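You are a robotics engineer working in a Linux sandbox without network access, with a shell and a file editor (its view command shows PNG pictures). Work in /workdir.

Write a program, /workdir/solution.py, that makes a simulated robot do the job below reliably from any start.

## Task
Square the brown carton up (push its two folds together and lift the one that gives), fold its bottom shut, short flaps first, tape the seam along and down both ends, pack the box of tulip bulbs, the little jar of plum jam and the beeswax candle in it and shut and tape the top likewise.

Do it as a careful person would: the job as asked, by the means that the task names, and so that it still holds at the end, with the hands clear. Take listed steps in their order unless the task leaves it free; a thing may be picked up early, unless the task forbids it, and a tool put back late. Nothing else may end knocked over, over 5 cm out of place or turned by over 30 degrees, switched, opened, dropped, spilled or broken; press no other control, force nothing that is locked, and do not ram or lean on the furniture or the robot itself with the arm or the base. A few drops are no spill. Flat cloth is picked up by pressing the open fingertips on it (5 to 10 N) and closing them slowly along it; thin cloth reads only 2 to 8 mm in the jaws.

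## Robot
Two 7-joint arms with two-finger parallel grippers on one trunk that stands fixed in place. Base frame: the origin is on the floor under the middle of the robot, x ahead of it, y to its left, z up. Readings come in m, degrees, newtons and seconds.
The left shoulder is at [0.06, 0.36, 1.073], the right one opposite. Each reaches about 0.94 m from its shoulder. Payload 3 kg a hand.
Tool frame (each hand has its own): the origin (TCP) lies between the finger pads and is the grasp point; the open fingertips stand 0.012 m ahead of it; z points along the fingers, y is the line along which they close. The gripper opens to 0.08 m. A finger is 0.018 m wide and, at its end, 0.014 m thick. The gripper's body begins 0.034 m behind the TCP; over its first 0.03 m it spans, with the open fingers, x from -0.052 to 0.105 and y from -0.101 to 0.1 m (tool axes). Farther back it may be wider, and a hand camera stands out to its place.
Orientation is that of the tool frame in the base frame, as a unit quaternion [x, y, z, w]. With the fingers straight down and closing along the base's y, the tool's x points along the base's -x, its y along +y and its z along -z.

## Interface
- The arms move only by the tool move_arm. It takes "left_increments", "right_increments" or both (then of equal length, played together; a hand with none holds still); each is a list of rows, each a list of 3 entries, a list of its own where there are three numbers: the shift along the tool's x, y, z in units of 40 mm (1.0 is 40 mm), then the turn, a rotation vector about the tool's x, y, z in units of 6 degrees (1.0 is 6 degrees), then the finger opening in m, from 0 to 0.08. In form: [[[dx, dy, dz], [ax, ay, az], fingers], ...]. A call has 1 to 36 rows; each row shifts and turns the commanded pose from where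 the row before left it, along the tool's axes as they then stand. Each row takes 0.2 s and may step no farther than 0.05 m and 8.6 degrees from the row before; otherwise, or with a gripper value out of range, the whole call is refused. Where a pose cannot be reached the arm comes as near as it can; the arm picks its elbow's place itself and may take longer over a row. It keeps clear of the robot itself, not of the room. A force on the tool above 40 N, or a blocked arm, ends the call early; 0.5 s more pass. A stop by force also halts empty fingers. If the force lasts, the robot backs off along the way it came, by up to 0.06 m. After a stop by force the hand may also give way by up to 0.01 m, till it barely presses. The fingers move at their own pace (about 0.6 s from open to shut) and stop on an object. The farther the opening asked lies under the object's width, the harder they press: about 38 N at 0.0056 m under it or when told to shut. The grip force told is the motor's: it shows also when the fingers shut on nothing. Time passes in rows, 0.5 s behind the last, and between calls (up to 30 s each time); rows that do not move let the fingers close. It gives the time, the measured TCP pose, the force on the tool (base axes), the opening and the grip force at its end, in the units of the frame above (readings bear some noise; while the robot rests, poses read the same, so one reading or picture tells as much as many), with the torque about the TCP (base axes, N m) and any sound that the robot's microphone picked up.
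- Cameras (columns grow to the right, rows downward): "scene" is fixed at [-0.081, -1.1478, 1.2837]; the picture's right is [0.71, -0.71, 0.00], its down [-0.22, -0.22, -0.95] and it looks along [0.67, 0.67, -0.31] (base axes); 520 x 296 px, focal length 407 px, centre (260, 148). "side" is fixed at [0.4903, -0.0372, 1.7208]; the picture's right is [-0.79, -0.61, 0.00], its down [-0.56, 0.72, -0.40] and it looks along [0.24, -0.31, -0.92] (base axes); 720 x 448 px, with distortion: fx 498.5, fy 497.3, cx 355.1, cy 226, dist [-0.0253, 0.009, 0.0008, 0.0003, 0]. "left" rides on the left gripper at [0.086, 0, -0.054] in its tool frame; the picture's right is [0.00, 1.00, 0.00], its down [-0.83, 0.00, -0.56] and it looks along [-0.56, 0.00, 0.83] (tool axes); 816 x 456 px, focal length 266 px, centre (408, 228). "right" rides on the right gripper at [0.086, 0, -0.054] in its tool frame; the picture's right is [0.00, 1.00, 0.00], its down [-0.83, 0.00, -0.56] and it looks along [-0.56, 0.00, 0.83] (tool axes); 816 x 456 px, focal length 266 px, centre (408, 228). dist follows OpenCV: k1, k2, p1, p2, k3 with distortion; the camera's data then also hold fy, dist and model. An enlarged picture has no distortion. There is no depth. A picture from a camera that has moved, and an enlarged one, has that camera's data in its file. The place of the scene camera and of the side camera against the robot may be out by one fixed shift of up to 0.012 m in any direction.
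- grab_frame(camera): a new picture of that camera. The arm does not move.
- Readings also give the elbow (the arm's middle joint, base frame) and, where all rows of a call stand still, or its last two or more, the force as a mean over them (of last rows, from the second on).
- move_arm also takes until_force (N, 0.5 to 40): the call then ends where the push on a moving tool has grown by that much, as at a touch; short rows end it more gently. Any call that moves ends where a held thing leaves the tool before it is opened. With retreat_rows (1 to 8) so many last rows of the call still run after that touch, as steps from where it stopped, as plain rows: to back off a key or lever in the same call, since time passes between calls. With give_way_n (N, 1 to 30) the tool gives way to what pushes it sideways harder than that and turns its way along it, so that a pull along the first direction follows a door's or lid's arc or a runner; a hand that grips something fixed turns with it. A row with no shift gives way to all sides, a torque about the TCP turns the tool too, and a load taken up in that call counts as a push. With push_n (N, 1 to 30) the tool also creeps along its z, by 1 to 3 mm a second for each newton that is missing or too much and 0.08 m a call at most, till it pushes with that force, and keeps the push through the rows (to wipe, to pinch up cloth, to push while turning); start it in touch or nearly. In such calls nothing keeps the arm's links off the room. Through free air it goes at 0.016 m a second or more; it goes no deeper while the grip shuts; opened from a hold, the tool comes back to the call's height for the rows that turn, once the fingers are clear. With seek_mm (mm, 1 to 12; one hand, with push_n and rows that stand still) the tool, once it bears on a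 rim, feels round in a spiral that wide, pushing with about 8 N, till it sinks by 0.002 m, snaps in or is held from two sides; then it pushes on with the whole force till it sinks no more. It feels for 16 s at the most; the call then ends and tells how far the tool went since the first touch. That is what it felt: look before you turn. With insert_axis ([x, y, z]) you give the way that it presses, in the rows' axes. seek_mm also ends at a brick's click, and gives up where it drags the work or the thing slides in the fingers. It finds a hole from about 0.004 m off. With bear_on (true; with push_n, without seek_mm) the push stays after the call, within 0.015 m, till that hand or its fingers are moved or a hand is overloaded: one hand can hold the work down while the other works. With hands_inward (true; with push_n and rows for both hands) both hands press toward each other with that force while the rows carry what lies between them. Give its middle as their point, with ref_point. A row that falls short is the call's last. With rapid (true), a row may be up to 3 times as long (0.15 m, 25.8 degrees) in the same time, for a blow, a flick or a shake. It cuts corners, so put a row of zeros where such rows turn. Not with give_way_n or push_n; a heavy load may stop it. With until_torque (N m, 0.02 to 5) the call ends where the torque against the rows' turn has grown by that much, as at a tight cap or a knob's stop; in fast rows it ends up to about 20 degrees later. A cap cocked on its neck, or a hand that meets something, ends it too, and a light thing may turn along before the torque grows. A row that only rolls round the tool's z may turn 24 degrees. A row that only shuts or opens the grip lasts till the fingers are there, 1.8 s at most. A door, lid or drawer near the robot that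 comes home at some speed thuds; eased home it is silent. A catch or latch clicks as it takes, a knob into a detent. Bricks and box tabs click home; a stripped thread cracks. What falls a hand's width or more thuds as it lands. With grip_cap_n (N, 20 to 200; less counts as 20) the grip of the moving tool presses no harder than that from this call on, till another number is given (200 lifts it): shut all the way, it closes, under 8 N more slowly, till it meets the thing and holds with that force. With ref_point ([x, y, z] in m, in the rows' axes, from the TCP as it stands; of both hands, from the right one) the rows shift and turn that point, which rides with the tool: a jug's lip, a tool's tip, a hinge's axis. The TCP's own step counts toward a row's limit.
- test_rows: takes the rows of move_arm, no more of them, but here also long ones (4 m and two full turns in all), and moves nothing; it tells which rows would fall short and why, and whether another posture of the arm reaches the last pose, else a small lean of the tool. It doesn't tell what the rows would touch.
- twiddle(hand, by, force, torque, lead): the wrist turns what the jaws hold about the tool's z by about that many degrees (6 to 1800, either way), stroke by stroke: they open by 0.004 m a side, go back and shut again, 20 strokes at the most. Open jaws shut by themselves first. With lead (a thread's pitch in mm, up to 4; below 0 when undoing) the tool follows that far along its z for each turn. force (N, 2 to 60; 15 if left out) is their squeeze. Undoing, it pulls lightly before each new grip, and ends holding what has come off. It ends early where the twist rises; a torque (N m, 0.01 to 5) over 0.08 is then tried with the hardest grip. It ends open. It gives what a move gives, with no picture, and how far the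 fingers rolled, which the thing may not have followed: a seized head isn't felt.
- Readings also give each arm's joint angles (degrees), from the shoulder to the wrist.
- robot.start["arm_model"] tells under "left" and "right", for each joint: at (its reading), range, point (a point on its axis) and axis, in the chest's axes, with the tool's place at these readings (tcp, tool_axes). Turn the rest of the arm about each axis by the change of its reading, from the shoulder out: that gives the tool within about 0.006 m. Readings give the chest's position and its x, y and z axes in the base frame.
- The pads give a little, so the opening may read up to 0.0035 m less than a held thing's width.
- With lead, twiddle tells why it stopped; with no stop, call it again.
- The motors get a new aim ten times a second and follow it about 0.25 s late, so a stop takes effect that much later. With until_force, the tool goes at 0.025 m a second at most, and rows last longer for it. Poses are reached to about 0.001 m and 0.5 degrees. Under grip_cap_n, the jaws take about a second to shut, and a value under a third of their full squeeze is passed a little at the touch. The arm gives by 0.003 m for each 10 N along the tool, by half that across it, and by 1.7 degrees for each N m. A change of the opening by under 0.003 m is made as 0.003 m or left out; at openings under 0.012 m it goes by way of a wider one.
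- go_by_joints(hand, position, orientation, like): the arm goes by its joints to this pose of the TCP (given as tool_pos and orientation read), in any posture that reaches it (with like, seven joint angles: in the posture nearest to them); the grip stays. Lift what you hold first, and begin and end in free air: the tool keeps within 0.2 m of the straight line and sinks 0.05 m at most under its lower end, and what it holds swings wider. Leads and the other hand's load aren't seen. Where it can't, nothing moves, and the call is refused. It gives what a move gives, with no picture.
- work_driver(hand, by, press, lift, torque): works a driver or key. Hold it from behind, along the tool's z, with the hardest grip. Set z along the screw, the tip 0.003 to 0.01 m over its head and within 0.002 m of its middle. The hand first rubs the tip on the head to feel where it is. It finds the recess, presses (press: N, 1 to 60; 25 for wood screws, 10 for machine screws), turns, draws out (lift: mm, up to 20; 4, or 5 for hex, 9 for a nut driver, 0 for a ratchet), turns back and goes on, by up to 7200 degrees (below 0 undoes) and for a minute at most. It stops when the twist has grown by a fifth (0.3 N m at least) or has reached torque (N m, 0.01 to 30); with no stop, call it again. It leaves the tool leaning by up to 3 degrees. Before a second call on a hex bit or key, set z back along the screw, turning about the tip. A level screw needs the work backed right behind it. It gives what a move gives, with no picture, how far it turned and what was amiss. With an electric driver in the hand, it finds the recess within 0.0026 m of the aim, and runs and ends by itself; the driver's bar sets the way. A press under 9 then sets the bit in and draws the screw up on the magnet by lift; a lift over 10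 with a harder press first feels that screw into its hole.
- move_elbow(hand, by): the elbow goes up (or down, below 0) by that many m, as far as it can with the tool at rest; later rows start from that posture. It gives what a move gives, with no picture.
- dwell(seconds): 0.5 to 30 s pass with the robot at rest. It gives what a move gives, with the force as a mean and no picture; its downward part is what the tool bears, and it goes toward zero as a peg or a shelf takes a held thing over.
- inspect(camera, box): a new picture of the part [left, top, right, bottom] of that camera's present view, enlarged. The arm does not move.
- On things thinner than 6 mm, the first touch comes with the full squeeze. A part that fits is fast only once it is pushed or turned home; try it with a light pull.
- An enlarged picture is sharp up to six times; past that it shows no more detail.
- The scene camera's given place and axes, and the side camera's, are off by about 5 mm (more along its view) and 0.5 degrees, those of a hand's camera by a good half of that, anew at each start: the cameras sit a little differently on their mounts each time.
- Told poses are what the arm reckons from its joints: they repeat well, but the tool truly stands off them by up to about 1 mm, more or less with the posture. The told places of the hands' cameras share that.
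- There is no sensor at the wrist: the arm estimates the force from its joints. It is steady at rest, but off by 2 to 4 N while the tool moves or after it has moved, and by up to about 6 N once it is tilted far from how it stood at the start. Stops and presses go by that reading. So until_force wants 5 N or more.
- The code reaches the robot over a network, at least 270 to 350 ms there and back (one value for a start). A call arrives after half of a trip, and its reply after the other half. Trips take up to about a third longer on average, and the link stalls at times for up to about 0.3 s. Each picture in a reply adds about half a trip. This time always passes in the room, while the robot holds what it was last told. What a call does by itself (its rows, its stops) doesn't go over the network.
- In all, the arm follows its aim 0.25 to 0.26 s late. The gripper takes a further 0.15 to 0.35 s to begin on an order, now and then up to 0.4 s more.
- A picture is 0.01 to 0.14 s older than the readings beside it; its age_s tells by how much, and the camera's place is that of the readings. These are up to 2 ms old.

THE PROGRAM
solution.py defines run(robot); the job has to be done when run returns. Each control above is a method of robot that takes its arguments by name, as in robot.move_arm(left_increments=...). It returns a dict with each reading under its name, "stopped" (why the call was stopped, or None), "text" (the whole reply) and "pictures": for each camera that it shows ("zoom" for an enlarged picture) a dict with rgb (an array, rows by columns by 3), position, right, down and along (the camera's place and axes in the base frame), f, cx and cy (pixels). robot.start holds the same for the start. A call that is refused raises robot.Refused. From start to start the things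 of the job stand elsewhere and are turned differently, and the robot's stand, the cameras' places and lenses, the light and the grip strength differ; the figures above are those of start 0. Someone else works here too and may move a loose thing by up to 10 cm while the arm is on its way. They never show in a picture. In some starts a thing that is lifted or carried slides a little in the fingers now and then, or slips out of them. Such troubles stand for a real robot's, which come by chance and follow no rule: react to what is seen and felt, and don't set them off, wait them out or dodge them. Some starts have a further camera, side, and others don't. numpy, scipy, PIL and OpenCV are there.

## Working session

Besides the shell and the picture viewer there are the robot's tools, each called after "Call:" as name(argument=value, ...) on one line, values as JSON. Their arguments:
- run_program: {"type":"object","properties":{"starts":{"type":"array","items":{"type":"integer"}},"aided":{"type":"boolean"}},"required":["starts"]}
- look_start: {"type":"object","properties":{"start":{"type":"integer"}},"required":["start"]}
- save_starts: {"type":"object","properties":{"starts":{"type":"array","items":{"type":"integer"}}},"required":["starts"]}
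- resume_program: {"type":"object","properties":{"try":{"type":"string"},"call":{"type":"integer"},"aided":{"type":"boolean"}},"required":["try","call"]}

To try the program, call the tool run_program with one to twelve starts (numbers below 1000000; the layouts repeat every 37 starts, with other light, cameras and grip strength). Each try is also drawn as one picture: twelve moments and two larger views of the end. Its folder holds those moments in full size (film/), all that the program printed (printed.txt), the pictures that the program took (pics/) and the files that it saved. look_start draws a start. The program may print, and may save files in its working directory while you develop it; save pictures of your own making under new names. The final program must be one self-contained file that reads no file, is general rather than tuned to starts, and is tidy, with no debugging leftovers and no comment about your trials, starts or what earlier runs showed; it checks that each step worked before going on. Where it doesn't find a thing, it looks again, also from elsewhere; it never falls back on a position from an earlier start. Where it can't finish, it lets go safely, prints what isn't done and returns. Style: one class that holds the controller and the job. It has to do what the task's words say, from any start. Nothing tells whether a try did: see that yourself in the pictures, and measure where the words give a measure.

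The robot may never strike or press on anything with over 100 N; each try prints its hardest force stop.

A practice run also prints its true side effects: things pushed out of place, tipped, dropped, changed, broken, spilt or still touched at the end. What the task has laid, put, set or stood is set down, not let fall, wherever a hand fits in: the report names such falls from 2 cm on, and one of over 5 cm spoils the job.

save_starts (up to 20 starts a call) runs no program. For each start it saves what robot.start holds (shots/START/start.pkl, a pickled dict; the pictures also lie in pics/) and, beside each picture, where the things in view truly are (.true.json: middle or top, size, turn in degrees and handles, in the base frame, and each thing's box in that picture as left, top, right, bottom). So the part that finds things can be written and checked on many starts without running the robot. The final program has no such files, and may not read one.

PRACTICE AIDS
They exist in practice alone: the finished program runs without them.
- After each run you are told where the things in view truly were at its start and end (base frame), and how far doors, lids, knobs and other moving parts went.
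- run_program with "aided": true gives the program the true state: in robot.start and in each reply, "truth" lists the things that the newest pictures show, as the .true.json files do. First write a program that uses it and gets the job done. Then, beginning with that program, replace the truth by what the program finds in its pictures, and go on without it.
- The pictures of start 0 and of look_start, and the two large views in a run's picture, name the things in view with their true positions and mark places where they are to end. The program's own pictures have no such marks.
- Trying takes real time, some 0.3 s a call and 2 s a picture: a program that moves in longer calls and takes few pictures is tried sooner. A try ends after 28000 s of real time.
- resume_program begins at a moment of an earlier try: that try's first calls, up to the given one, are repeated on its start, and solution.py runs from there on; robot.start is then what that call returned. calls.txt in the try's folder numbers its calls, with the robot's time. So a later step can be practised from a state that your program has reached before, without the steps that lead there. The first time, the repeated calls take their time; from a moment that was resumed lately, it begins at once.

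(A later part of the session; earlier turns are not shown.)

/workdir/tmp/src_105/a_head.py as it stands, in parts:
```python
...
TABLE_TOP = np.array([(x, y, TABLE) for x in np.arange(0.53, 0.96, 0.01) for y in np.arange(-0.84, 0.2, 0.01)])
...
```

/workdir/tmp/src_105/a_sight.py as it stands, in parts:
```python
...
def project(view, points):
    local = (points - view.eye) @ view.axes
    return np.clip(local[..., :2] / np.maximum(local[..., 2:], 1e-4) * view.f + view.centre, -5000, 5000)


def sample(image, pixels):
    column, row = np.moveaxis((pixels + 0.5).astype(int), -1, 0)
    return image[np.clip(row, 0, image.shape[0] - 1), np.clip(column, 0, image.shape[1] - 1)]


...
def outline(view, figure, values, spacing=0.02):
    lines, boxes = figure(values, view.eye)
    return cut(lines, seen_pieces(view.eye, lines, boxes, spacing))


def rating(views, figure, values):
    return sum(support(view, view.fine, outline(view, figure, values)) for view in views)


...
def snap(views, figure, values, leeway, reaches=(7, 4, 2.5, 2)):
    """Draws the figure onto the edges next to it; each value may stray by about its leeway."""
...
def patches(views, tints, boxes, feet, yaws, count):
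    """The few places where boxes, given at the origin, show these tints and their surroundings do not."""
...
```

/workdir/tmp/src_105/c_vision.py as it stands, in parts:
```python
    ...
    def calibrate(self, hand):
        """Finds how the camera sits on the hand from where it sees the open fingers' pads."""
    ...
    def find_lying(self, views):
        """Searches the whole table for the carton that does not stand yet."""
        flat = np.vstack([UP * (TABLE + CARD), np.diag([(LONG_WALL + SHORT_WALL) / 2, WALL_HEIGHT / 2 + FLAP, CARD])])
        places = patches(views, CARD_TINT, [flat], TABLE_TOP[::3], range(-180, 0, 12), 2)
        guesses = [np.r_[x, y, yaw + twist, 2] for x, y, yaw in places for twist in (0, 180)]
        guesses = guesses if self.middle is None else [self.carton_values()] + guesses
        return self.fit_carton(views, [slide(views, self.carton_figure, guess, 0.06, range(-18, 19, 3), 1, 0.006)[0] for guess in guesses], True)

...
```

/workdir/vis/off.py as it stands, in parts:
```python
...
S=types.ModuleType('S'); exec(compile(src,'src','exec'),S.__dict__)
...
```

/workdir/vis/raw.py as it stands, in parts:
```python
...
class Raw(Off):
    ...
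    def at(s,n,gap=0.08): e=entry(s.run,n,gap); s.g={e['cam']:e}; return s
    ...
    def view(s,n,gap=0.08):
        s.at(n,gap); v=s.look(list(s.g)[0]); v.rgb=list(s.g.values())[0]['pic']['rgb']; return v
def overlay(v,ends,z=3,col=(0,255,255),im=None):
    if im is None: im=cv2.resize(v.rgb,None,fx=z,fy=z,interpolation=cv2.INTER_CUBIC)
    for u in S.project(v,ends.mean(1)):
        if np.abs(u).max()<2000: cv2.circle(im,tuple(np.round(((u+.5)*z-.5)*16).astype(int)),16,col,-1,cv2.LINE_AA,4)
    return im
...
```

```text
truly, at the end (base frame, m): brown carton middle [0.621, -0.198, 0.82], turned 165.0 degrees; box of tulip bulbs middle [0.682, -0.136, 0.798], turned -76.0 degrees; brown carton inside top [0.639, -0.129, 0.778], turned 165.0 degrees; little jar of plum jam middle [0.588, -0.084, 0.811], turned 61.0 degrees; beeswax candle middle [0.589, -0.145, 0.804], turned 160.0 degrees; brown carton front top flap middle [0.63, -0.163, 0.868], turned to 90.2 degrees (shut 90.0, open 0.0); teal tape gun middle [0.74, -0.673, 0.799], turned 3.0 degrees; brown carton right top flap middle [0.573, -0.109, 0.864], turned to 89.9 degrees (shut 90.0, open 0.0); brown carton left top flap middle [0.7, -0.146, 0.864], turned to 89.9 degrees (shut 90.0, open 0.0)
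truly, parts that move: brown carton back bottom flap turns from 90 (shut) to 0 (open) degrees: 0 at the start, -3.8 to 90.3 on the way, 90 at the end; brown carton right bottom flap turns from 90 (shut) to 0 (open) degrees: -0 at the start, -0 to 130.2 on the way, 89.7 at the end; brown carton back wall turns from 90 (shut) to 0 (open) degrees: 178 at the start, 45 to 178 on the way, 92.5 at the end; brown carton right wall turns from 90 (shut) to 0 (open) degrees: 2 at the start, 2 to 135 on the way, 87.5 at the end; brown carton front bottom flap turns from 90 (shut) to 0 (open) degrees: 0 at the start, -0.4 to 90.5 on the way, 90 at the end; brown carton left bottom flap turns from 90 (shut) to 0 (open) degrees: 0 at the start, 0 to 133.9 on the way, 89.7 at the end; brown carton back top flap turns from 90 (shut) to 0 (open) degrees: 0 at the start, -112.9 to 90.3 on the way, 90.2 at the end; brown carton right top flap turns from 90 (shut) to 0 (open) degrees: -0 at the start, -110.5 to 98.7 on the way, 89.9 at the end
Trying to pack the jar of plum jam: stopped in row 4 (right hand): the held thing left the tool; the commanded pose is now the measured one

start 116: the program ran to its end; ended at 1027 s after 412 calls; force stops 0; side effects: none; picture: runs/105_start116/film.png
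truly, at the start (base frame, m): brown carton middle [0.691, -0.281, 0.772], turned -98.0 degrees; box of tulip bulbs middle [0.613, -0.105, 0.791], turned -45.0 degrees; brown carton inside top [0.649, -0.275, 0.843], turned -98.0 degrees; little jar of plum jam middle [0.685, -0.587, 0.804], turned -74.0 degrees; beeswax candle middle [0.753, -0.065, 0.797], turned -94.0 degrees; brown carton back bottom flap middle [0.589, -0.408, 0.781], turned to 0.0 degrees (shut 90.0, open 0.0); brown carton right bottom flap middle [0.589, -0.438, 0.774], turned to -0.0 degrees (shut 90.0, open 0.0); brown carton back wall middle [0.672, -0.419, 0.781], turned to 178.0 degrees (shut 90.0, open 0.0); brown carton right wall middle [0.668, -0.449, 0.774], turned to 2.0 degrees (shut 90.0, open 0.0); brown carton front bottom flap middle [0.608, -0.269, 0.772], turned to 0.0 degrees (shut 90.0, open 0.0); brown carton left bottom flap middle [0.616, -0.24, 0.778], turned to 0.0 degrees (shut 90.0, open 0.0); brown carton back top flap middle [0.755, -0.431, 0.781], turned to 0.0 degrees (shut 90.0, open 0.0); brown carton left wall middle [0.695, -0.251, 0.778], turned to 2.0 degrees (shut 90.0, open 0.0); light swift arm middle [0.602, -0.525, 0.679], turned -90.0 degrees
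truly, at the end (base frame, m): brown carton middle [0.615, -0.199, 0.82], turned 164.0 degrees; box of tulip bulbs middle [0.679, -0.139, 0.798], turned -76.0 degrees; brown carton inside top [0.636, -0.13, 0.778], turned 164.0 degrees; little jar of plum jam middle [0.586, -0.084, 0.811], turned 66.0 degrees; beeswax candle middle [0.582, -0.145, 0.804], turned -88.0 degrees; brown carton front top flap middle [0.625, -0.165, 0.868], turned to 90.2 degrees (shut 90.0, open 0.0); light swift arm middle [0.602, -0.525, 0.679], turned -90.0 degrees; brown carton left top flap middle [0.696, -0.15, 0.864], turned to 89.9 degrees (shut 90.0, open 0.0); teal tape gun middle [0.711, -0.73, 0.799], turned 2.0 degrees; brown carton right top flap middle [0.57, -0.11, 0.864], turned to 89.9 degrees (shut 90.0, open 0.0)
truly, parts that move: brown carton back bottom flap turns from 90 (shut) to 0 (open) degrees: 0 at the start, -2.9 to 90.3 on the way, 90 at the end; brown carton right bottom flap turns from 90 (shut) to 0 (open) degrees: -0 at the start, -0 to 131.1 on the way, 89.7 at the end; brown carton back wall turns from 90 (shut) to 0 (open) degrees: 178 at the start, 45 to 178 on the way, 92.3 at the end; brown carton right wall turns from 90 (shut) to 0 (open) degrees: 2 at the start, 2 to 135 on the way, 87.7 at the end; brown carton front bottom flap turns from 90 (shut) to 0 (open) degrees: 0 at the start, -0.1 to 90.5 on the way, 90 at the end; brown carton left bottom flap turns from 90 (shut) to 0 (open) degrees: 0 at the start, 0 to 131.7 on the way, 89.7 at the end; brown carton back top flap turns from 90 (shut) to 0 (open) degrees: 0 at the start, -113.1 to 90.3 on the way, 90.2 at the end; brown carton left wall turns from 90 (shut) to 0 (open) degrees: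 2 at the start, 2 to 135 on the way, 87.7 at the end

start 117: the program ran to its end; ended at 1041 s after 406 calls; force stops 0; side effects: none; picture: runs/105_start117/film.png
truly, at the start (base frame, m): brown carton middle [0.744, -0.284, 0.772], turned -67.0 degrees; box of tulip bulbs middle [0.603, -0.077, 0.791], turned 91.0 degrees; brown carton inside top [0.705, -0.301, 0.843], turned -67.0 degrees; little jar of plum jam middle [0.685, -0.591, 0.804], turned -66.0 degrees; beeswax candle middle [0.742, -0.096, 0.797], turned -89.0 degrees; brown carton back bottom flap middle [0.721, -0.446, 0.781], turned to 0.0 degrees (shut 90.0, open 0.0); brown carton front bottom flap middle [0.666, -0.317, 0.772], turned to 0.0 degrees (shut 90.0, open 0.0); brown carton left bottom flap middle [0.658, -0.288, 0.778], turned to 0.0 degrees (shut 90.0, open 0.0); brown carton right bottom flap middle [0.736, -0.472, 0.774], turned to -0.0 degrees (shut 90.0, open 0.0); checked napkin middle [0.969, 0.016, 0.807], its own corners [[1.05, -0.079, 0.783], [0.895, 0.055, 0.775], [1.008, 0.097, 0.775], [1.03, 0.073, 0.775]], 23% lying open; brown carton back wall middle [0.798, -0.413, 0.781], turned to 178.0 degrees (shut 90.0, open 0.0); brown carton left wall middle [0.732, -0.257, 0.778], turned to 2.0 degrees (shut 90.0, open 0.0); brown carton left top flap middle [0.806, -0.226, 0.778], turned to 0.0 degrees (shut 90.0, open 0.0); teal tape gun middle [0.709, -0.733, 0.799], turned 8.0 degrees; linen tray middle [0.99, 0.015, 0.781], turned -90.0 degrees; brown carton front top flap middle [0.821, -0.252, 0.772], turned to 0.0 degrees (shut 90.0, open 0.0)
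truly, at the end (base frame, m): brown carton middle [0.619, -0.199, 0.82], turned 164.0 degrees; box of tulip bulbs middle [0.683, -0.139, 0.798], turned 103.0 degrees; brown carton inside top [0.639, -0.13, 0.778], turned 164.0 degrees; little jar of plum jam middle [0.589, -0.084, 0.811], turned 76.0 degrees; beeswax candle middle [0.588, -0.145, 0.804], turned 127.0 degrees; brown carton front top flap middle [0.629, -0.165, 0.868], turned to 90.2 degrees (shut 90.0, open 0.0); teal tape gun middle [0.71, -0.732, 0.799], turned 8.0 degrees; brown carton left top flap middle [0.7, -0.149, 0.864], turned to 89.9 degrees (shut 90.0, open 0.0); brown carton right top flap middle [0.573, -0.109, 0.864], turned to 89.9 degrees (shut 90.0, open 0.0)
truly, parts that move: brown carton back bottom flap turns from 90 (shut) to 0 (open) degrees: 0 at the start, -3.7 to 90.3 on the way, 90 at the end; brown carton front bottom flap turns from 90 (shut) to 0 (open) degrees: 0 at the start, -0.6 to 90.5 on the way, 90 at the end; brown carton left bottom flap turns from 90 (shut) to 0 (open) degrees: 0 at the start, 0 to 130.7 on the way, 89.7 at the end; brown carton right bottom flap turns from 90 (shut) to 0 (open) degrees: -0 at the start, -0 to 131 on the way, 89.7 at the end; brown carton back wall turns from 90 (shut) to 0 (open) degrees: 178 at the start, 45 to 178 on the way, 92.4 at the end; brown carton left wall turns from 90 (shut) to 0 (open) degrees: 2 at the start, 2 to 135 on the way, 87.6 at the end; brown carton left top flap turns from 90 (shut) to 0 (open) degrees: 0 at the start, -109.1 to 101 on the way, 89.9 at the end; brown carton front top flap turns from 90 (shut) to 0 (open) degrees: 0 at the start, -111.9 to 90.4 on the way, 90.2 at the end

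start 118: the program ran to its end; ended at 1013 s after 403 calls; force stops 0; side effects: none; picture: runs/105_start118/film.png
truly, at the start (base frame, m): brown carton middle [0.732, -0.208, 0.772], turned -119.0 degrees; box of tulip bulbs middle [0.586, -0.004, 0.791], turned 79.0 degrees; brown carton inside top [0.695, -0.187, 0.843], turned -119.0 degrees; little jar of plum jam middle [0.677, -0.545, 0.804], turned -84.0 degrees; beeswax candle middle [0.746, -0.04, 0.797], turned -92.0 degrees; brown carton left bottom flap middle [0.676, -0.143, 0.778], turned to 0.0 degrees (shut 90.0, open 0.0); brown carton right bottom flap middle [0.579, -0.318, 0.774], turned to -0.0 degrees (shut 90.0, open 0.0); brown carton back bottom flap middle [0.59, -0.289, 0.781], turned to 0.0 degrees (shut 90.0, open 0.0); brown carton front bottom flap middle [0.658, -0.167, 0.772], turned to 0.0 degrees (shut 90.0, open 0.0); brown carton back wall middle [0.664, -0.33, 0.781], turned to 178.0 degrees (shut 90.0, open 0.0); brown carton left wall middle [0.746, -0.181, 0.778], turned to 2.0 degrees (shut 90.0, open 0.0); brown carton back top flap middle [0.737, -0.371, 0.781], turned to 0.0 degrees (shut 90.0, open 0.0); checked napkin middle [0.969, 0.066, 0.807], its own corners [[1.05, -0.029, 0.783], [0.895, 0.105, 0.775], [1.008, 0.147, 0.775], [1.03, 0.123, 0.775]], 23% lying open; brown carton left top flap middle [0.816, -0.22, 0.778], turned to 0.0 degrees (shut 90.0, open 0.0); brown carton front top flap middle [0.805, -0.249, 0.772], turned to 0.0 degrees (shut 90.0, open 0.0); linen tray middle [0.99, 0.065, 0.781], turned -90.0 degrees
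truly, at the end (base frame, m): brown carton middle [0.613, -0.199, 0.82], turned 165.0 degrees; box of tulip bulbs middle [0.675, -0.135, 0.798], turned 104.0 degrees; brown carton inside top [0.631, -0.129, 0.778], turned 165.0 degrees; little jar of plum jam middle [0.581, -0.079, 0.811], turned 116.0 degrees; beeswax candle middle [0.579, -0.147, 0.804], turned -144.0 degrees; brown carton front top flap middle [0.622, -0.164, 0.868], turned to 90.2 degrees (shut 90.0, open 0.0); teal tape gun middle [0.739, -0.676, 0.799], turned 8.0 degrees; brown carton left top flap middle [0.692, -0.147, 0.864], turned to 89.9 degrees (shut 90.0, open 0.0); brown carton right top flap middle [0.565, -0.11, 0.864], turned to 89.9 degrees (shut 90.0, open 0.0)
truly, parts that move: brown carton left bottom flap turns from 90 (shut) to 0 (open) degrees: 0 at the start, 0 to 130.5 on the way, 89.7 at the end; brown carton right bottom flap turns from 90 (shut) to 0 (open) degrees: -0 at the start, -0 to 129 on the way, 89.7 at the end; brown carton back bottom flap turns from 90 (shut) to 0 (open) degrees: 0 at the start, -3 to 90.3 on the way, 90 at the end; brown carton front bottom flap turns from 90 (shut) to 0 (open) degrees: 0 at the start, -0.1 to 90.4 on the way, 90 at the end; brown carton back wall turns from 90 (shut) to 0 (open) degrees: 178 at the start, 45 to 178 on the way, 92.7 at the end; brown carton left wall turns from 90 (shut) to 0 (open) degrees: 2 at the start, 2 to 135 on the way, 87.3 at the end; brown carton back top flap turns from 90 (shut) to 0 (open) degrees: 0 at the start, -112 to 90.3 on the way, 90.2 at the end; brown carton left top flap turns from 90 (shut) to 0 (open) degrees: 0 at the start, -108.6 to 99.8 on the way, 89.9 at the end

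start 119: the program ran to its end; ended at 1010 s after 400 calls; force stops 0; side effects: none; picture: runs/105_start119/film.png
truly, at the start (base frame, m): brown carton middle [0.735, -0.203, 0.772], turned -94.0 degrees; box of tulip bulbs middle [0.595, 0.016, 0.791], turned -40.0 degrees; brown carton inside top [0.693, -0.2, 0.843], turned -94.0 degrees; little jar of plum jam middle [0.69, -0.545, 0.804], turned -90.0 degrees; beeswax candle middle [0.73, -0.05, 0.797], turned -90.0 degrees; brown carton back bottom flap middle [0.642, -0.337, 0.781], turned to 0.0 degrees (shut 90.0, open 0.0); brown carton right bottom flap middle [0.644, -0.367, 0.774], turned to -0.0 degrees (shut 90.0, open 0.0); brown carton front bottom flap middle [0.651, -0.197, 0.772], turned to 0.0 degrees (shut 90.0, open 0.0); brown carton left bottom flap middle [0.657, -0.167, 0.778], turned to 0.0 degrees (shut 90.0, open 0.0); brown carton back wall middle [0.726, -0.342, 0.781], turned to 178.0 degrees (shut 90.0, open 0.0)
truly, at the end (base frame, m): brown carton middle [0.619, -0.2, 0.82], turned 165.0 degrees; box of tulip bulbs middle [0.681, -0.138, 0.798], turned -76.0 degrees; brown carton inside top [0.638, -0.131, 0.778], turned 165.0 degrees; little jar of plum jam middle [0.586, -0.084, 0.811], turned 51.0 degrees; beeswax candle middle [0.586, -0.148, 0.804], turned -173.0 degrees; brown carton front top flap middle [0.628, -0.166, 0.868], turned to 90.2 degrees (shut 90.0, open 0.0); teal tape gun middle [0.733, -0.675, 0.799], turned 0.0 degrees; brown carton right top flap middle [0.571, -0.112, 0.864], turned to 89.9 degrees (shut 90.0, open 0.0); brown carton left top flap middle [0.698, -0.149, 0.864], turned to 89.9 degrees (shut 90.0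, open 0.0)
truly, parts that move: brown carton back bottom flap turns from 90 (shut) to 0 (open) degrees: 0 at the start, -3.4 to 90.3 on the way, 90 at the end; brown carton right bottom flap turns from 90 (shut) to 0 (open) degrees: -0 at the start, -0 to 130.7 on the way, 89.7 at the end; brown carton front bottom flap turns from 90 (shut) to 0 (open) degrees: 0 at the start, -0.4 to 90.5 on the way, 90 at the end; brown carton left bottom flap turns from 90 (shut) to 0 (open) degrees: 0 at the start, 0 to 135.9 on the way, 89.7 at the end; brown carton back wall turns from 90 (shut) to 0 (open) degrees: 178 at the start, 45 to 178 on the way, 92.7 at the end; brown carton left wall turns from 90 (shut) to 0 (open) degrees: 2 at the start, 2 to 135 on the way, 87.3 at the end; brown carton left top flap turns from 90 (shut) to 0 (open) degrees: 0 at the start, -109.5 to 101.4 on the way, 89.9 at the end; brown carton back top flap turns from 90 (shut) to 0 (open) degrees: 0 at the start, -112.8 to 90.3 on the way, 90.2 at the end

start 120: the program ran to its end; ended at 1061 s after 411 calls; force stops 0; side effects: none; picture: runs/105_start120/film.png
truly, at the start (base frame, m): brown carton middle [0.7, -0.274, 0.772], turned -47.0 degrees; box of tulip bulbs middle [0.602, -0.037, 0.791], turned 90.0 degrees; brown carton inside top [0.669, -0.303, 0.843], turned -47.0 degrees; little jar of plum jam middle [0.661, -0.521, 0.804], turned -83.0 degrees; beeswax candle middle [0.74, -0.017, 0.797], turned -112.0 degrees; brown carton left top flap middle [0.737, -0.198, 0.778], turned to 0.0 degrees (shut 90.0, open 0.0); brown carton left wall middle [0.679, -0.252, 0.778], turned to 2.0 degrees (shut 90.0, open 0.0); brown carton front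 top flap middle [0.761, -0.217, 0.772], turned to 0.0 degrees (shut 90.0, open 0.0); brown carton left bottom flap middle [0.621, -0.307, 0.778], turned to 0.0 degrees (shut 90.0, open 0.0); brown carton front bottom flap middle [0.639, -0.332, 0.772], turned to 0.0 degrees (shut 90.0, open 0.0); brown carton back bottom flap middle [0.735, -0.434, 0.781], turned to 0.0 degrees (shut 90.0, open 0.0); checked napkin middle [0.969, 0.066, 0.807], its own corners [[1.05, -0.029, 0.783], [0.895, 0.105, 0.775], [1.008, 0.147, 0.775], [1.03, 0.123, 0.775]], 23% lying open; light swift arm middle [0.602, -0.475, 0.679], turned -90.0 degrees
truly, at the end (base frame, m): brown carton middle [0.615, -0.198, 0.82], turned 163.0 degrees; box of tulip bulbs middle [0.679, -0.136, 0.798], turned 102.0 degrees; brown carton inside top [0.636, -0.129, 0.778], turned 163.0 degrees; little jar of plum jam middle [0.587, -0.083, 0.811], turned 58.0 degrees; beeswax candle middle [0.58, -0.143, 0.804], turned 100.0 degrees; brown carton front top flap middle [0.626, -0.163, 0.868], turned to 90.2 degrees (shut 90.0, open 0.0); light swift arm middle [0.602, -0.475, 0.679], turned -90.0 degrees; brown carton left top flap middle [0.696, -0.149, 0.864], turned to 89.9 degrees (shut 90.0, open 0.0); brown carton right top flap middle [0.571, -0.107, 0.864], turned to 89.9 degrees (shut 90.0, open 0.0)
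truly, parts that move: brown carton left top flap turns from 90 (shut) to 0 (open) degrees: 0 at the start, -108.9 to 103.7 on the way, 89.9 at the end; brown carton left wall turns from 90 (shut) to 0 (open) degrees: 2 at the start, 2 to 135 on the way, 87.4 at the end; brown carton front top flap turns from 90 (shut) to 0 (open) degrees: 0 at the start, -113.5 to 90.4 on the way, 90.2 at the end; brown carton left bottom flap turns from 90 (shut) to 0 (open) degrees: 0 at the start, 0 to 133.9 on the way, 89.7 at the end; brown carton front bottom flap turns from 90 (shut) to 0 (open) degrees: 0 at the start, 0 to 90.5 on the way, 90 at the end; brown carton back bottom flap turns from 90 (shut) to 0 (open) degrees: 0 at the start, -3.2 to 90.3 on the way, 90 at the end; brown carton right bottom flap turns from 90 (shut) to 0 (open) degrees: -0 at the start, -0.1 to 130.3 on the way, 89.7 at the end; brown carton back wall turns from 90 (shut) to 0 (open) degrees: 178 at the start, 45 to 178 on the way, 92.6 at the end

start 121: the program ran to its end; ended at 1030 s after 411 calls; force stops 0; side effects: none; picture: runs/105_start121/film.png
truly, at the start (base frame, m): brown carton middle [0.728, -0.247, 0.772], turned -77.0 degrees; box of tulip bulbs middle [0.627, -0.031, 0.791], turned -49.0 degrees; brown carton inside top [0.687, -0.257, 0.843], turned -77.0 degrees; little jar of plum jam middle [0.653, -0.547, 0.804], turned -86.0 degrees; beeswax candle middle [0.737, -0.074, 0.797], turned -105.0 degrees; brown carton front bottom flap middle [0.646, -0.266, 0.772], turned to 0.0 degrees (shut 90.0, open 0.0); brown carton left bottom flap middle [0.643, -0.236, 0.778], turned to 0.0 degrees (shut 90.0, open 0.0); brown carton back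 bottom flap middle [0.678, -0.403, 0.781], turned to 0.0 degrees (shut 90.0, open 0.0); brown carton left wall middle [0.721, -0.218, 0.778], turned to 2.0 degrees (shut 90.0, open 0.0); brown carton right bottom flap middle [0.689, -0.431, 0.774], turned to -0.0 degrees (shut 90.0, open 0.0); brown carton left top flap middle [0.799, -0.2, 0.778], turned to 0.0 degrees (shut 90.0, open 0.0); brown carton front top flap middle [0.81, -0.228, 0.772], turned to 0.0 degrees (shut 90.0, open 0.0); brown carton back wall middle [0.76, -0.384, 0.781], turned to 178.0 degrees (shut 90.0, open 0.0)
truly, at the end (base frame, m): brown carton middle [0.616, -0.197, 0.82], turned 163.0 degrees; box of tulip bulbs middle [0.679, -0.137, 0.798], turned -78.0 degrees; brown carton inside top [0.636, -0.128, 0.778], turned 163.0 degrees; little jar of plum jam middle [0.589, -0.08, 0.811], turned 116.0 degrees; beeswax candle middle [0.582, -0.144, 0.804], turned -127.0 degrees; brown carton front top flap middle [0.626, -0.162, 0.868], turned to 90.2 degrees (shut 90.0, open 0.0); teal tape gun middle [0.761, -0.657, 0.799], turned -1.0 degrees; brown carton left top flap middle [0.696, -0.147, 0.864], turned to 89.9 degrees (shut 90.0, open 0.0); brown carton right top flap middle [0.57, -0.107, 0.864], turned to 89.9 degrees (shut 90.0, open 0.0)
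truly, parts that move: brown carton front bottom flap turns from 90 (shut) to 0 (open) degrees: 0 at the start, -0.6 to 90.4 on the way, 90 at the end; brown carton left bottom flap turns from 90 (shut) to 0 (open) degrees: 0 at the start, 0 to 130.9 on the way, 89.7 at the end; brown carton back bottom flap turns from 90 (shut) to 0 (open) degrees: 0 at the start, -3.4 to 90.3 on the way, 90 at the end; brown carton left wall turns from 90 (shut) to 0 (open) degrees: 2 at the start, 2 to 135 on the way, 87.3 at the end; brown carton right bottom flap turns from 90 (shut) to 0 (open) degrees: -0 at the start, -0 to 132.5 on the way, 89.7 at the end; brown carton left top flap turns from 90 (shut) to 0 (open) degrees: 0 at the start, -110.6 to 103.7 on the way, 89.9 at the end; brown carton front top flap turns from 90 (shut) to 0 (open) degrees: 0 at the start, -112.5 to 90.4 on the way, 90.2 at the end; brown carton back wall turns from 90 (shut) to 0 (open) degrees: 178 at the start, 45 to 178 on the way, 92.7 at the end

start 122: the program ran to its end; ended at 296 s after 84 calls; force stops 0; side effects: none; picture: runs/105_start122/film.png
truly, at the start (base frame, m): brown carton middle [0.708, -0.273, 0.772], turned -93.0 degrees; box of tulip bulbs middle [0.635, -0.053, 0.791], turned -28.0 degrees; brown carton inside top [0.666, -0.271, 0.843], turned -93.0 degrees; little jar of plum jam middle [0.72, -0.545, 0.804], turned -97.0 degrees; beeswax candle middle [0.732, -0.015, 0.797], turned -87.0 degrees; brown carton back bottom flap middle [0.616, -0.408, 0.781], turned to 0.0 degrees (shut 90.0, open 0.0); brown carton right bottom flap middle [0.619, -0.438, 0.774], turned to -0.0 degrees (shut 90.0, open 0.0); brown carton front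 bottom flap middle [0.625, -0.268, 0.772], turned to 0.0 degrees (shut 90.0, open 0.0); brown carton left bottom flap middle [0.63, -0.238, 0.778], turned to 0.0 degrees (shut 90.0, open 0.0); brown carton back wall middle [0.7, -0.413, 0.781], turned to 178.0 degrees (shut 90.0, open 0.0); brown carton left wall middle [0.71, -0.243, 0.778], turned to 2.0 degrees (shut 90.0, open 0.0)
truly, at the end (base frame, m): brown carton middle [0.708, -0.273, 0.775], turned -93.0 degrees; box of tulip bulbs middle [0.578, -0.542, 0.794], turned -46.0 degrees; brown carton inside top [0.666, -0.273, 0.847], turned -93.0 degrees; little jar of plum jam middle [0.72, -0.545, 0.804], turned -97.0 degrees; beeswax candle middle [0.65, -0.54, 0.797], turned 123.0 degrees; brown carton back bottom flap middle [0.616, -0.408, 0.779], turned to 0.5 degrees (shut 90.0, open 0.0); brown carton back wall middle [0.7, -0.413, 0.779], turned to 178.0 degrees (shut 90.0, open 0.0); brown carton front bottom flap middle [0.625, -0.268, 0.775], turned to 0.0 degrees (shut 90.0, open 0.0); teal tape gun middle [0.714, -0.669, 0.799], turned -3.0 degrees; brown carton left bottom flap middle [0.63, -0.239, 0.783], turned to 0.0 degrees (shut 90.0, open 0.0); brown carton back top flap middle [0.784, -0.418, 0.779], turned to 0.0 degrees (shut 90.0, open 0.0); brown carton left wall middle [0.71, -0.243, 0.783], turned to 2.0 degrees (shut 90.0, open 0.0)
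truly, parts that move: brown carton back bottom flap turns from 90 (shut) to 0 (open) degrees: 0 at the start, 0 to 0.5 on the way, 0.5 at the end; brown carton right bottom flap turns from 90 (shut) to 0 (open) degrees: -0 at the start, -0 to -0 on the way, -0 at the end; brown carton front bottom flap turns from 90 (shut) to 0 (open) degrees: 0 at the start, 0 to 0 on the way, 0 at the end; brown carton left bottom flap turns from 90 (shut) to 0 (open) degrees: 0 at the start, 0 to 0 on the way, 0 at the end; brown carton back wall turns from 90 (shut) to 0 (open) degrees: 178 at the start, 178 to 178 on the way, 178 at the end; brown carton left wall turns from 90 (shut) to 0 (open) degrees: 2 at the start, 2 to 2 on the way, 2 at the end; brown carton back top flap turns from 90 (shut) to 0 (open) degrees: 0 at the start, 0 to 0 on the way, 0 at the end; brown carton left top flap turns from 90 (shut) to 0 (open) degrees: 0 at the start, 0 to 0 on the way, 0 at the end
Trying to square the carton up: the carton is not where it was seen
Trying to square the carton up: the carton is not where it was seen
Trying to square the carton up: the carton is not where it was seen
Trying to square the carton up: the carton is not where it was seen
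Trying to square the carton up: the carton is not where it was seen
Trying to square the carton up: the carton is not where it was seen
Not done: square the carton up, stand it bottom up, fold the short bottom flaps, slide it to the taping place, fold the long bottom flaps, tape the bottom, put the tape gun aside, turn the carton over, spread the top flaps, pack the box of tulip bulbs, pack the jar of plum jam, pack the beeswax candle, fold the short top flaps, fold the long top flaps, tape the top, put the tape gun back

start 123: the program ran to its end; ended at 1029 s after 405 calls; force stops 0; side effects: none; picture: runs/105_start123/film.png
truly, at the start (base frame, m): brown carton middle [0.668, -0.228, 0.772], turned -101.0 degrees; box of tulip bulbs middle [0.651, -0.009, 0.791], turned 156.0 degrees; brown carton inside top [0.627, -0.22, 0.843], turned -101.0 degrees; little jar of plum jam middle [0.69, -0.532, 0.804], turned -100.0 degrees; beeswax candle middle [0.752, -0.033, 0.797], turned -83.0 degrees; brown carton back bottom flap middle [0.558, -0.349, 0.781], turned to 0.0 degrees (shut 90.0, open 0.0); brown carton left bottom flap middle [0.596, -0.183, 0.778], turned to 0.0 degrees (shut 90.0, open 0.0); brown carton front bottom flap middle [0.586, -0.212, 0.772], turned to 0.0 degrees (shut 90.0, open 0.0); brown carton left wall middle [0.674, -0.199, 0.778], turned to 2.0 degrees (shut 90.0, open 0.0); brown carton back wall middle [0.64, -0.365, 0.781], turned to 178.0 degrees (shut 90.0, open 0.0); brown carton left top flap middle [0.753, -0.215, 0.778], turned to 0.0 degrees (shut 90.0, open 0.0); brown carton back top flap middle [0.723, -0.382, 0.781], turned to 0.0 degrees (shut 90.0, open 0.0); brown carton front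 top flap middle [0.75, -0.245, 0.772], turned to 0.0 degrees (shut 90.0, open 0.0)
truly, at the end (base frame, m): brown carton middle [0.619, -0.196, 0.82], turned 165.0 degrees; box of tulip bulbs middle [0.681, -0.134, 0.798], turned 104.0 degrees; brown carton inside top [0.638, -0.127, 0.778], turned 165.0 degrees; little jar of plum jam middle [0.587, -0.082, 0.811], turned 42.0 degrees; beeswax candle middle [0.586, -0.144, 0.804], turned -163.0 degrees; teal tape gun middle [0.702, -0.663, 0.799], turned -2.0 degrees; brown carton front top flap middle [0.629, -0.162, 0.868], turned to 90.2 degrees (shut 90.0, open 0.0); brown carton right top flap middle [0.572, -0.107, 0.864], turned to 89.9 degrees (shut 90.0, open 0.0); brown carton left top flap middle [0.699, -0.145, 0.864], turned to 89.9 degrees (shut 90.0, open 0.0)
truly, parts that move: brown carton back bottom flap turns from 90 (shut) to 0 (open) degrees: 0 at the start, -3.9 to 90.3 on the way, 90 at the end; brown carton left bottom flap turns from 90 (shut) to 0 (open) degrees: 0 at the start, 0 to 130.5 on the way, 89.7 at the end; brown carton front bottom flap turns from 90 (shut) to 0 (open) degrees: 0 at the start, -0.1 to 90.4 on the way, 90 at the end; brown carton left wall turns from 90 (shut) to 0 (open) degrees: 2 at the start, 2 to 135 on the way, 87.3 at the end; brown carton back wall turns from 90 (shut) to 0 (open) degrees: 178 at the start, 45 to 178 on the way, 92.7 at the end; brown carton left top flap turns from 90 (shut) to 0 (open) degrees: 0 at the start, -109.3 to 103 on the way, 89.9 at the end; brown carton back top flap turns from 90 (shut) to 0 (open) degrees: 0 at the start, -110.3 to 90.3 on the way, 90.2 at the end; brown carton front top flap turns from 90 (shut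) to 0 (open) degrees: 0 at the start, -112.8 to 90.4 on the way, 90.2 at the end
```

View /workdir/runs/105_start112/film.png

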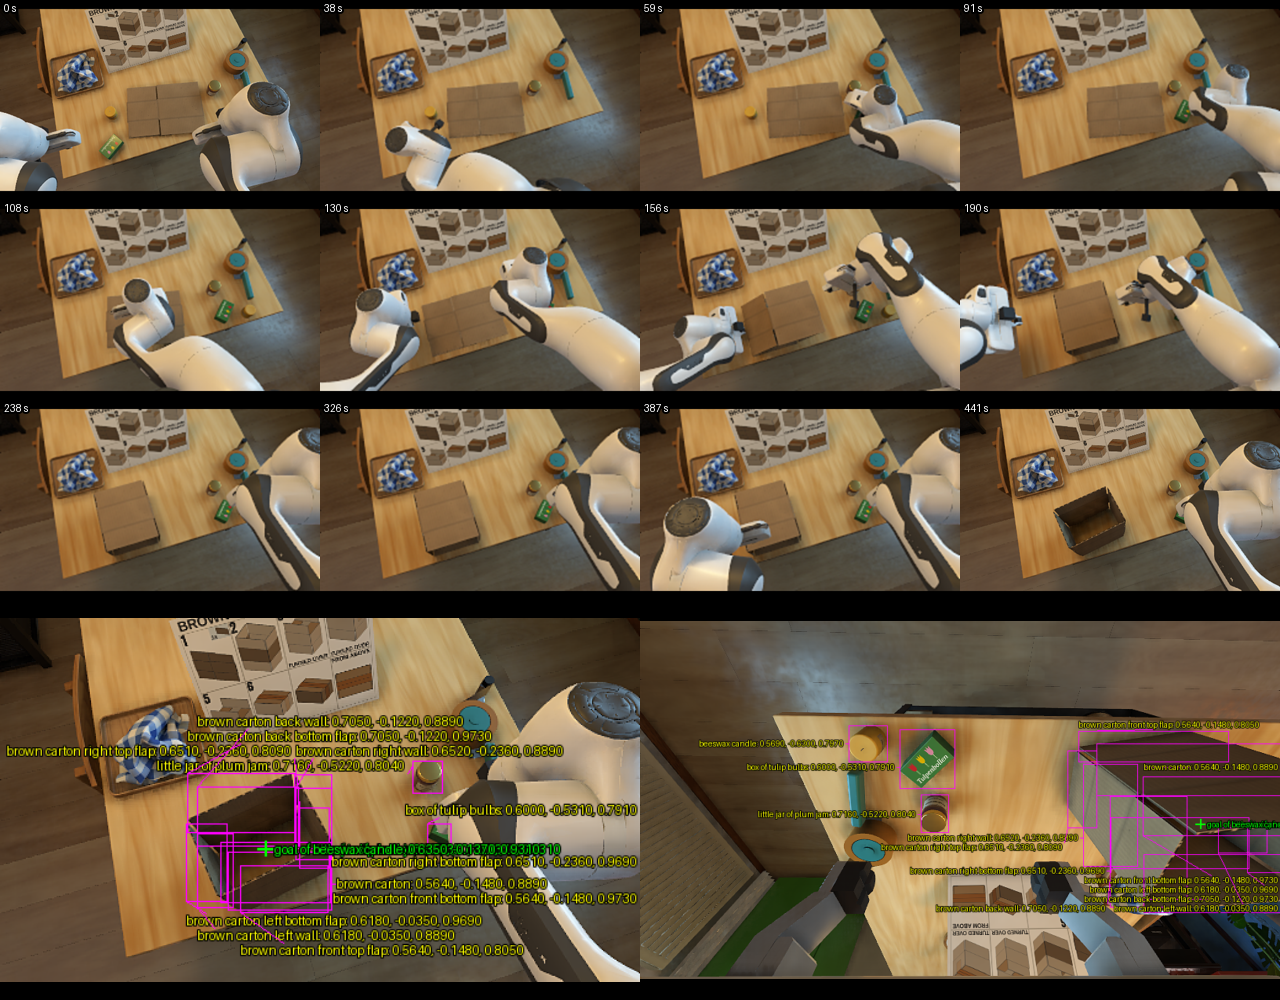

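View /workdir/runs/105_start122/film.png

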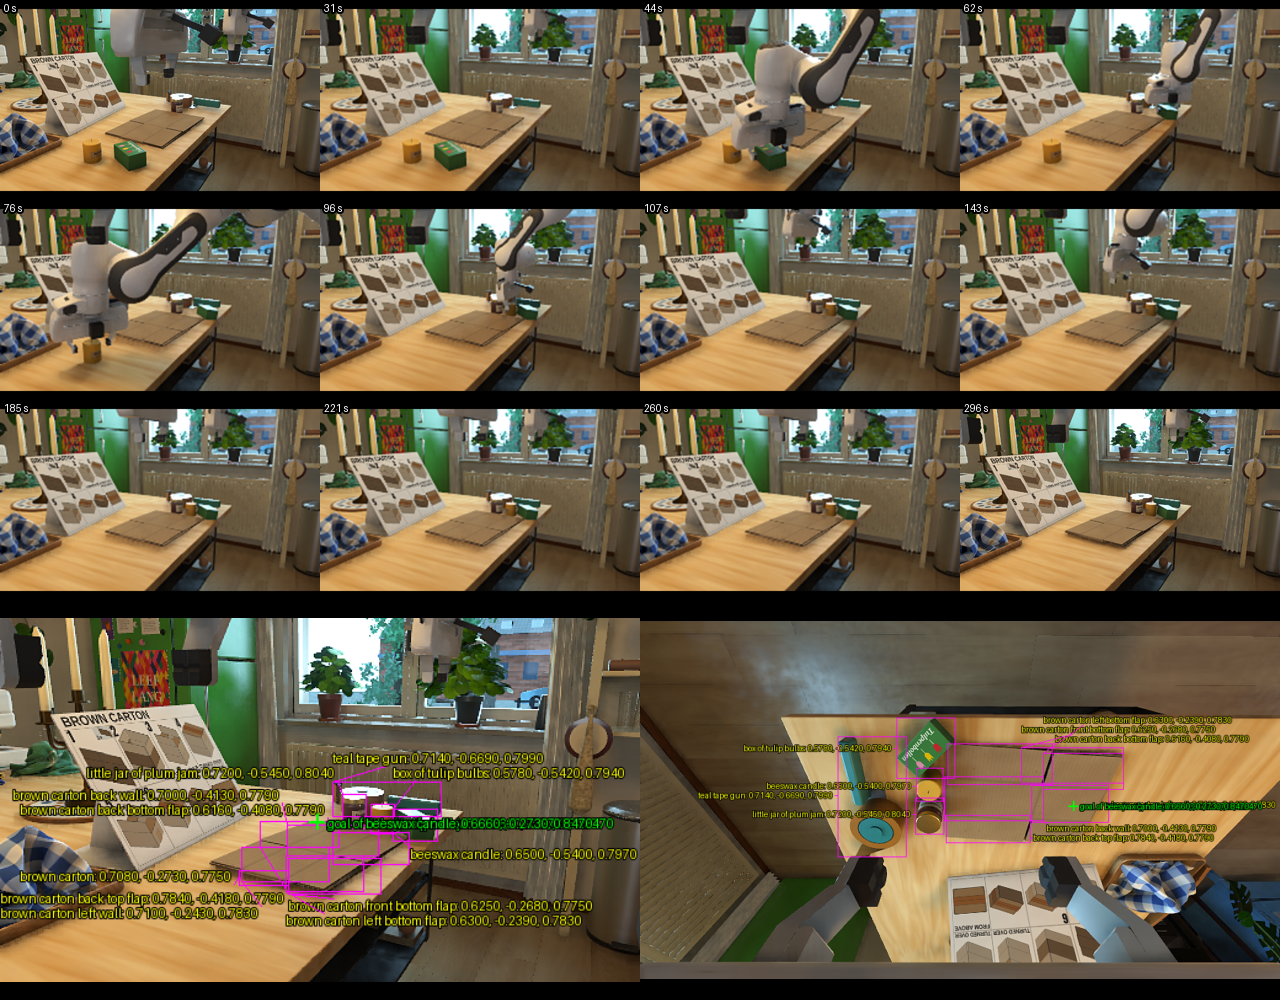

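```bash
cd /workdir && cat vis/raw.py; cat vis/off.py; cat runs/105_start112/calls.txt | tr '\n' ';' | cut -c1-4000; echo; ls runs/105_start112/pics | grep png | tr '\n' ' '; echo; ls runs/105_start122/pics | grep png | tr '\n' ' '
```

```text
"""offline harness on bare pictures (no looks.jsonl)"""
from off import *
from PIL import Image
def entry(run,n,gap=0.08):
    f=glob.glob('/workdir/runs/%s/pics/%03d_*.json'%(run,n))[0]; c={k:(np.array(v) if isinstance(v,list) else v) for k,v in json.load(open(f)).items()}
    Rt=Rotation.from_matrix(np.column_stack([c[k] for k in('right','down','along')])@A0.T).as_matrix()
    c['rgb']=np.array(Image.open(f[:-5]+'.png').convert('RGB'))
    return dict(cam=f.split('_')[-1][:-5],pic=c,pose=(c['position']-Rt@CAM,Rt),gap=gap)
class Raw(Off):
    def start(s,run):
        ns=sorted(int(f.split('/')[-1].split('_')[0]) for f in glob.glob('/workdir/runs/%s/pics/*_right.json'%run)); s.run=run
        n=[k for k in ns if k>0][0]; s.at(n); s.calibrate('right'); return s
    def at(s,n,gap=0.08): e=entry(s.run,n,gap); s.g={e['cam']:e}; return s
    def grab_frame(s,camera): return {'pictures':{camera:s.g[camera]['pic']}}
    def view(s,n,gap=0.08):
        s.at(n,gap); v=s.look(list(s.g)[0]); v.rgb=list(s.g.values())[0]['pic']['rgb']; return v
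def overlay(v,ends,z=3,col=(0,255,255),im=None):
    if im is None: im=cv2.resize(v.rgb,None,fx=z,fy=z,interpolation=cv2.INTER_CUBIC)
    for u in S.project(v,ends.mean(1)):
        if np.abs(u).max()<2000: cv2.circle(im,tuple(np.round(((u+.5)*z-.5)*16).astype(int)),16,col,-1,cv2.LINE_AA,4)
    return im
def crop(im,v,p,z,r=110):
    u=(S.project(v,np.array(p))*z).astype(int); im=np.pad(im,((r*z,r*z),(r*z,r*z),(0,0))); return im[u[1]:u[1]+2*r*z,u[0]:u[0]+2*r*z]
"""offline harness: the solution's own vision on recorded looks"""
from data import *
import re,time,types
from scipy.spatial.transform import Rotation
src=''.join(open(f).read() for f in sorted(glob.glob(os.environ.get('SRC','/workdir/src')+'/[a-x]_*.py')))
S=types.ModuleType('S'); exec(compile(src,'src','exec'),S.__dict__)
al=np.array([-0.562,0,0.827]); al/=np.linalg.norm(al); rt=np.array([0,1.,0]); A0=np.column_stack([rt,np.cross(al,rt),al]); CAM=np.array([0.086,0,-0.0543])
np.set_printoptions(suppress=True,precision=1,linewidth=200)
def attach(run,G):
    """tool pose and gap of each look"""
    last={}; at={}
    for l in open('/workdir/runs/%s/log.txt'%run):
        m=re.match(r'#(\d+)',l)
        if not m: continue
        for h,p,g in re.findall(r'\|([LR]) p\(([^)]*)\) F\([^)]*\) g([-\d.]+)',l): last[h]=(np.array(p.split(),float)/1000,float(g)/1000)
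        at[int(m.group(1))]=dict(last)
    for g in G:
        for e in g:
            c=e['camera']; Rt=Rotation.from_matrix(np.column_stack([c[k] for k in('right','down','along')])@A0.T).as_matrix()
            p,gap=at[e['n']].get(e['cam'][0].upper(),(None,0.08)); q=c['position']-Rt@CAM
            if e['tool'][0] is not None: p,gap,Rt=np.array(e['tool'][0]),e['tool'][2],Rotation.from_quat(e['tool'][1]).as_matrix()
            e['lag']=0 if p is None else np.linalg.norm(p-q)
            e['pose']=(q if p is None or e['lag']>0.004 else p,Rt); e['gap']=gap
class Off(S.CartonPacker):
    def __init__(s): s.mount={h:CAM.copy() for h in S.HANDS}; s.held=None; s.things={}; s.rolls=dict.fromkeys(S.SHAPES,0); s.packed=set(); s.rim=None; s.robot=s; s.middle=None; s.wall=2.; s.flaps={}
    def use(s,g):
        s.g={e['cam']:e for e in g}; e=g[0]; s.rim=e['rim']; s.held=e['held']; s.flaps={int(k):v for k,v in e['flaps'].items()}
        s.middle=None if e['middle'] is None else np.array(e['middle']); s.yaw=e['yaw']; s.wall=e['wall'] or 2.; s.things={k:(np.array(v[0]),v[1]) for k,v in e['things'].items()}
    def grab_frame(s,camera): return {'pictures':{camera:picture(s.g[camera])}}
    def pose(s,h): return s.g[h]['pose']
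    def gap(s,h): return s.g[h]['gap']
def draw(e,view,ends,z=1,col=(0,255,255),im=None):
    if im is None: im=cv2.resize(picture(e)['rgb'],None,fx=z,fy=z,interpolation=cv2.INTER_CUBIC)
    for u in S.project(view,ends.mean(1)):
        if np.abs(u).max()<2000: cv2.circle(im,tuple(np.round(((u+.5)*z-.5)*16).astype(int)),10,col,-1,cv2.LINE_AA,4)
    return im
def dataset(pat='07[6-8]*'):
    D=load(pat)
    for r,G in D.items(): attach(r,G)
    return D
1 0.9 s move_arm;2 3.1 s move_arm;3 3.4 s grab_frame;4 4.3 s grab_frame;5 5.2 s grab_frame;6 5.8 s grab_frame;7 30.6 s move_arm;8 35.0 s move_arm;9 35.4 s grab_frame;10 38.1 s move_arm;11 38.5 s grab_frame;12 42.5 s move_arm;13 44.7 s move_arm;14 46.6 s move_arm;15 53.0 s move_arm;16 54.6 s move_arm;17 57.3 s move_arm;18 59.0 s move_arm;19 60.6 s move_arm;20 61.0 s grab_frame;21 66.9 s move_arm;22 67.3 s grab_frame;23 69.5 s move_arm;24 69.9 s grab_frame;25 73.1 s move_arm;26 75.6 s move_arm;27 77.4 s move_arm;28 85.4 s move_arm;29 87.0 s move_arm;30 89.8 s move_arm;31 91.2 s move_arm;32 92.9 s move_arm;33 93.3 s grab_frame;34 97.2 s move_arm;35 97.5 s grab_frame;36 100.6 s move_arm;37 102.5 s move_arm;38 106.5 s move_arm;39 108.1 s move_arm;40 109.6 s move_arm;41 109.9 s grab_frame;42 114.6 s move_arm;43 115.0 s grab_frame;44 115.5 s grab_frame;45 119.7 s move_arm;46 121.5 s move_arm;47 123.6 s move_arm;48 125.3 s move_arm;49 126.7 s move_arm;50 127.1 s grab_frame;51 129.8 s move_arm;52 130.2 s grab_frame;53 130.8 s grab_frame;54 134.4 s move_arm;55 137.3 s move_arm;56 140.9 s move_arm;57 147.6 s move_arm;58 150.2 s move_arm;59 151.7 s move_arm;60 155.6 s move_arm;61 156.0 s grab_frame;62 159.0 s move_arm;63 160.5 s move_arm;64 162.3 s move_arm;65 163.6 s move_arm;66 165.7 s move_arm;67 167.8 s move_arm;68 170.5 s move_arm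;69 174.0 s move_arm;70 177.0 s move_arm;71 178.1 s move_arm;72 180.8 s move_arm;73 182.4 s move_arm;74 184.1 s move_arm;75 185.7 s move_arm;76 189.6 s move_arm;77 191.3 s move_arm;78 191.6 s grab_frame;79 192.2 s grab_frame;80 199.4 s move_arm;81 201.8 s move_arm;82 203.8 s move_arm;83 205.7 s move_arm;84 207.1 s move_arm;85 209.2 s move_arm;86 213.0 s move_arm;87 213.3 s grab_frame;88 213.9 s grab_frame;89 237.9 s move_arm;90 241.9 s move_arm;91 244.2 s move_arm;92 246.2 s move_arm;93 248.1 s move_arm;94 249.6 s move_arm;95 251.6 s move_arm;96 255.5 s move_arm;97 255.9 s grab_frame;98 256.5 s grab_frame;99 281.0 s move_arm;100 285.1 s move_arm;101 287.4 s move_arm;102 289.5 s move_arm;103 291.3 s move_arm;104 292.8 s move_arm;105 294.9 s move_arm;106 298.6 s move_arm;107 299.0 s grab_frame;108 299.6 s grab_frame;109 325.8 s move_arm;110 330.3 s move_arm;111 332.6 s move_arm;112 334.9 s move_arm;113 336.7 s move_arm;114 338.1 s move_arm;115 340.2 s move_arm;116 344.0 s move_arm;117 344.3 s grab_frame;118 344.9 s grab_frame;119 367.6 s move_arm;120 372.2 s move_arm;121 374.5 s move_arm;122 376.9 s move_arm;123 378.7 s move_arm;124 380.2 s move_arm;125 382.3 s move_arm;126 386.3 s move_arm;127 386.6 s grab_frame;128 387.2 s grab_frame;129 410.3 s move_arm;130 415.1 s move_arm;131 417.4 s move_arm;132 419.6 s move_arm;133 421.0 s move_arm;134 429.1 s move_arm;135 430.2 s move_arm;136 432.1 s move_arm;137 433.5 s move_arm;138 435.2 s move_arm;139 441.2 s move_arm;

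000_left.png 000_right.png 000_scene.png 000_side.png 003_left.png 004_right.png 005_left.png 007_right.png 011_right.png 014_right.png 026_right.png 029_right.png 031_right.png 043_right.png 046_right.png 054_right.png 057_left.png 058_right.png 065_right.png 068_left.png 069_right.png 080_right.png 100_left.png 101_right.png 111_left.png 112_right.png 123_left.png 124_right.png 135_left.png 136_right.png 147_left.png 148_right.png 158_left.png 159_right.png 
000_left.png 000_right.png 000_scene.png 000_side.png 003_left.png 004_right.png 005_left.png 007_right.png 012_right.png 014_right.png 026_right.png 029_right.png 031_right.png 043_right.png 045_right.png 052_left.png 053_right.png 057_right.png 063_left.png 064_right.png 068_right.png 074_left.png 075_right.png 079_right.png 085_left.png 086_right.png 090_right.png 095_left.png 096_right.png 101_right.png 
```

```bash
cd /workdir/vis && cat > r122.py <<'E'
from raw import *
r=Raw(); r.run='105_start122'
r.at(3); r.calibrate('left'); r.at(4); r.calibrate('right'); print(r.mount['left']*1000,r.mount['right']*1000)
for L,R in ((5,7),(52,53)):
    V=[r.view(L),r.view(R)]
    flat=np.vstack([S.UP*(S.TABLE+S.CARD),np.diag([(S.LONG_WALL+S.SHORT_WALL)/2,S.WALL_HEIGHT/2+S.FLAP,S.CARD])])
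    print(S.patches(V,S.CARD_TINT,[flat],S.TABLE_TOP[::3],range(-180,0,12),4))
    r.middle=None; print(r.find_lying(V)); b,f,q,l=r.fits; print(b); [print(np.round(x*[1000,1000,1,1],1),round(a,2),round(c)) for x,a,c in zip(f,q,l)]
    t=np.array([0.7043,-0.343,-93,2]); print('true',S.rating(V,r.carton_figure,t), S.snap(V,r.carton_figure,t,np.array([.003,.003,2,2]))*[1000,1000,1,1])
    P=np.array([[0.704+x,-0.343+y,0.776] for x in np.linspace(-.09,.09,7) for y in np.linspace(-.14,.14,9)])
    for v in V: c=S.sample(v.tints,S.project(v,P)); print('tint',np.round(np.median(c,0)*100),np.round(c.std(0)*100))
    ims=[overlay(v,S.outline(v,r.carton_figure,f[b],0.008),1) for v in V]
    Image.fromarray(np.vstack(ims)).save('../tmp/v%d.png'%L)
Image.fromarray(np.hstack([np.array(Image.open('../tmp/v%d.png'%L)) for L in (5,52)])).save('../tmp/v.png')
E
OMP_NUM_THREADS=1 python3 r122.py
```

```text
[ 83.6   0.7 -52.6] [ 86.7  -1.6 -56.9]
[array([  0.7,  -0.3, -96. ]), array([   0.7,   -0.4, -180. ]), array([  0.7,  -0.3, -96. ]), array([   0.7,   -0.4, -180. ])]
True
0
[ 703.3 -343.6  -93.1    2.2] 0.47 5437
[ 701.2 -343.8   86.6    0.6] 0.3 5574
[ 692.9 -359.1 -180.7    2. ] 0.17 5480
[ 692.2 -397.5    0.1   98.2] 0.2 7127
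true [2479.3 5435.5] [ 703.2 -343.7  -93.2    2.2]
tint [  3.  -5. -33.] [2. 3. 8.]
tint [  1.  -9. -31.] [ 2.  3. 10.]
[array([   0.7,   -0.3, -108. ]), array([  0.7,  -0.3, -84. ]), array([  0.7,  -0.3, -96. ]), array([   0.8,   -0.3, -120. ])]
True
0
[ 702.6 -345.5  -94.     2.1] 0.41 5441
[ 702.1 -344.2   86.6    2.3] 0.32 5437
[ 703.8 -344.6  -93.8    2.2] 0.39 5430
[ 700.3 -343.7   86.3    3.1] 0.33 5450
true [2011.8 5428.7] [ 703.6 -345.1  -93.9    2.3]
tint [  1.  -9. -32.] [2. 3. 8.]
tint [ -0. -11. -32.] [3. 3. 9.]
```

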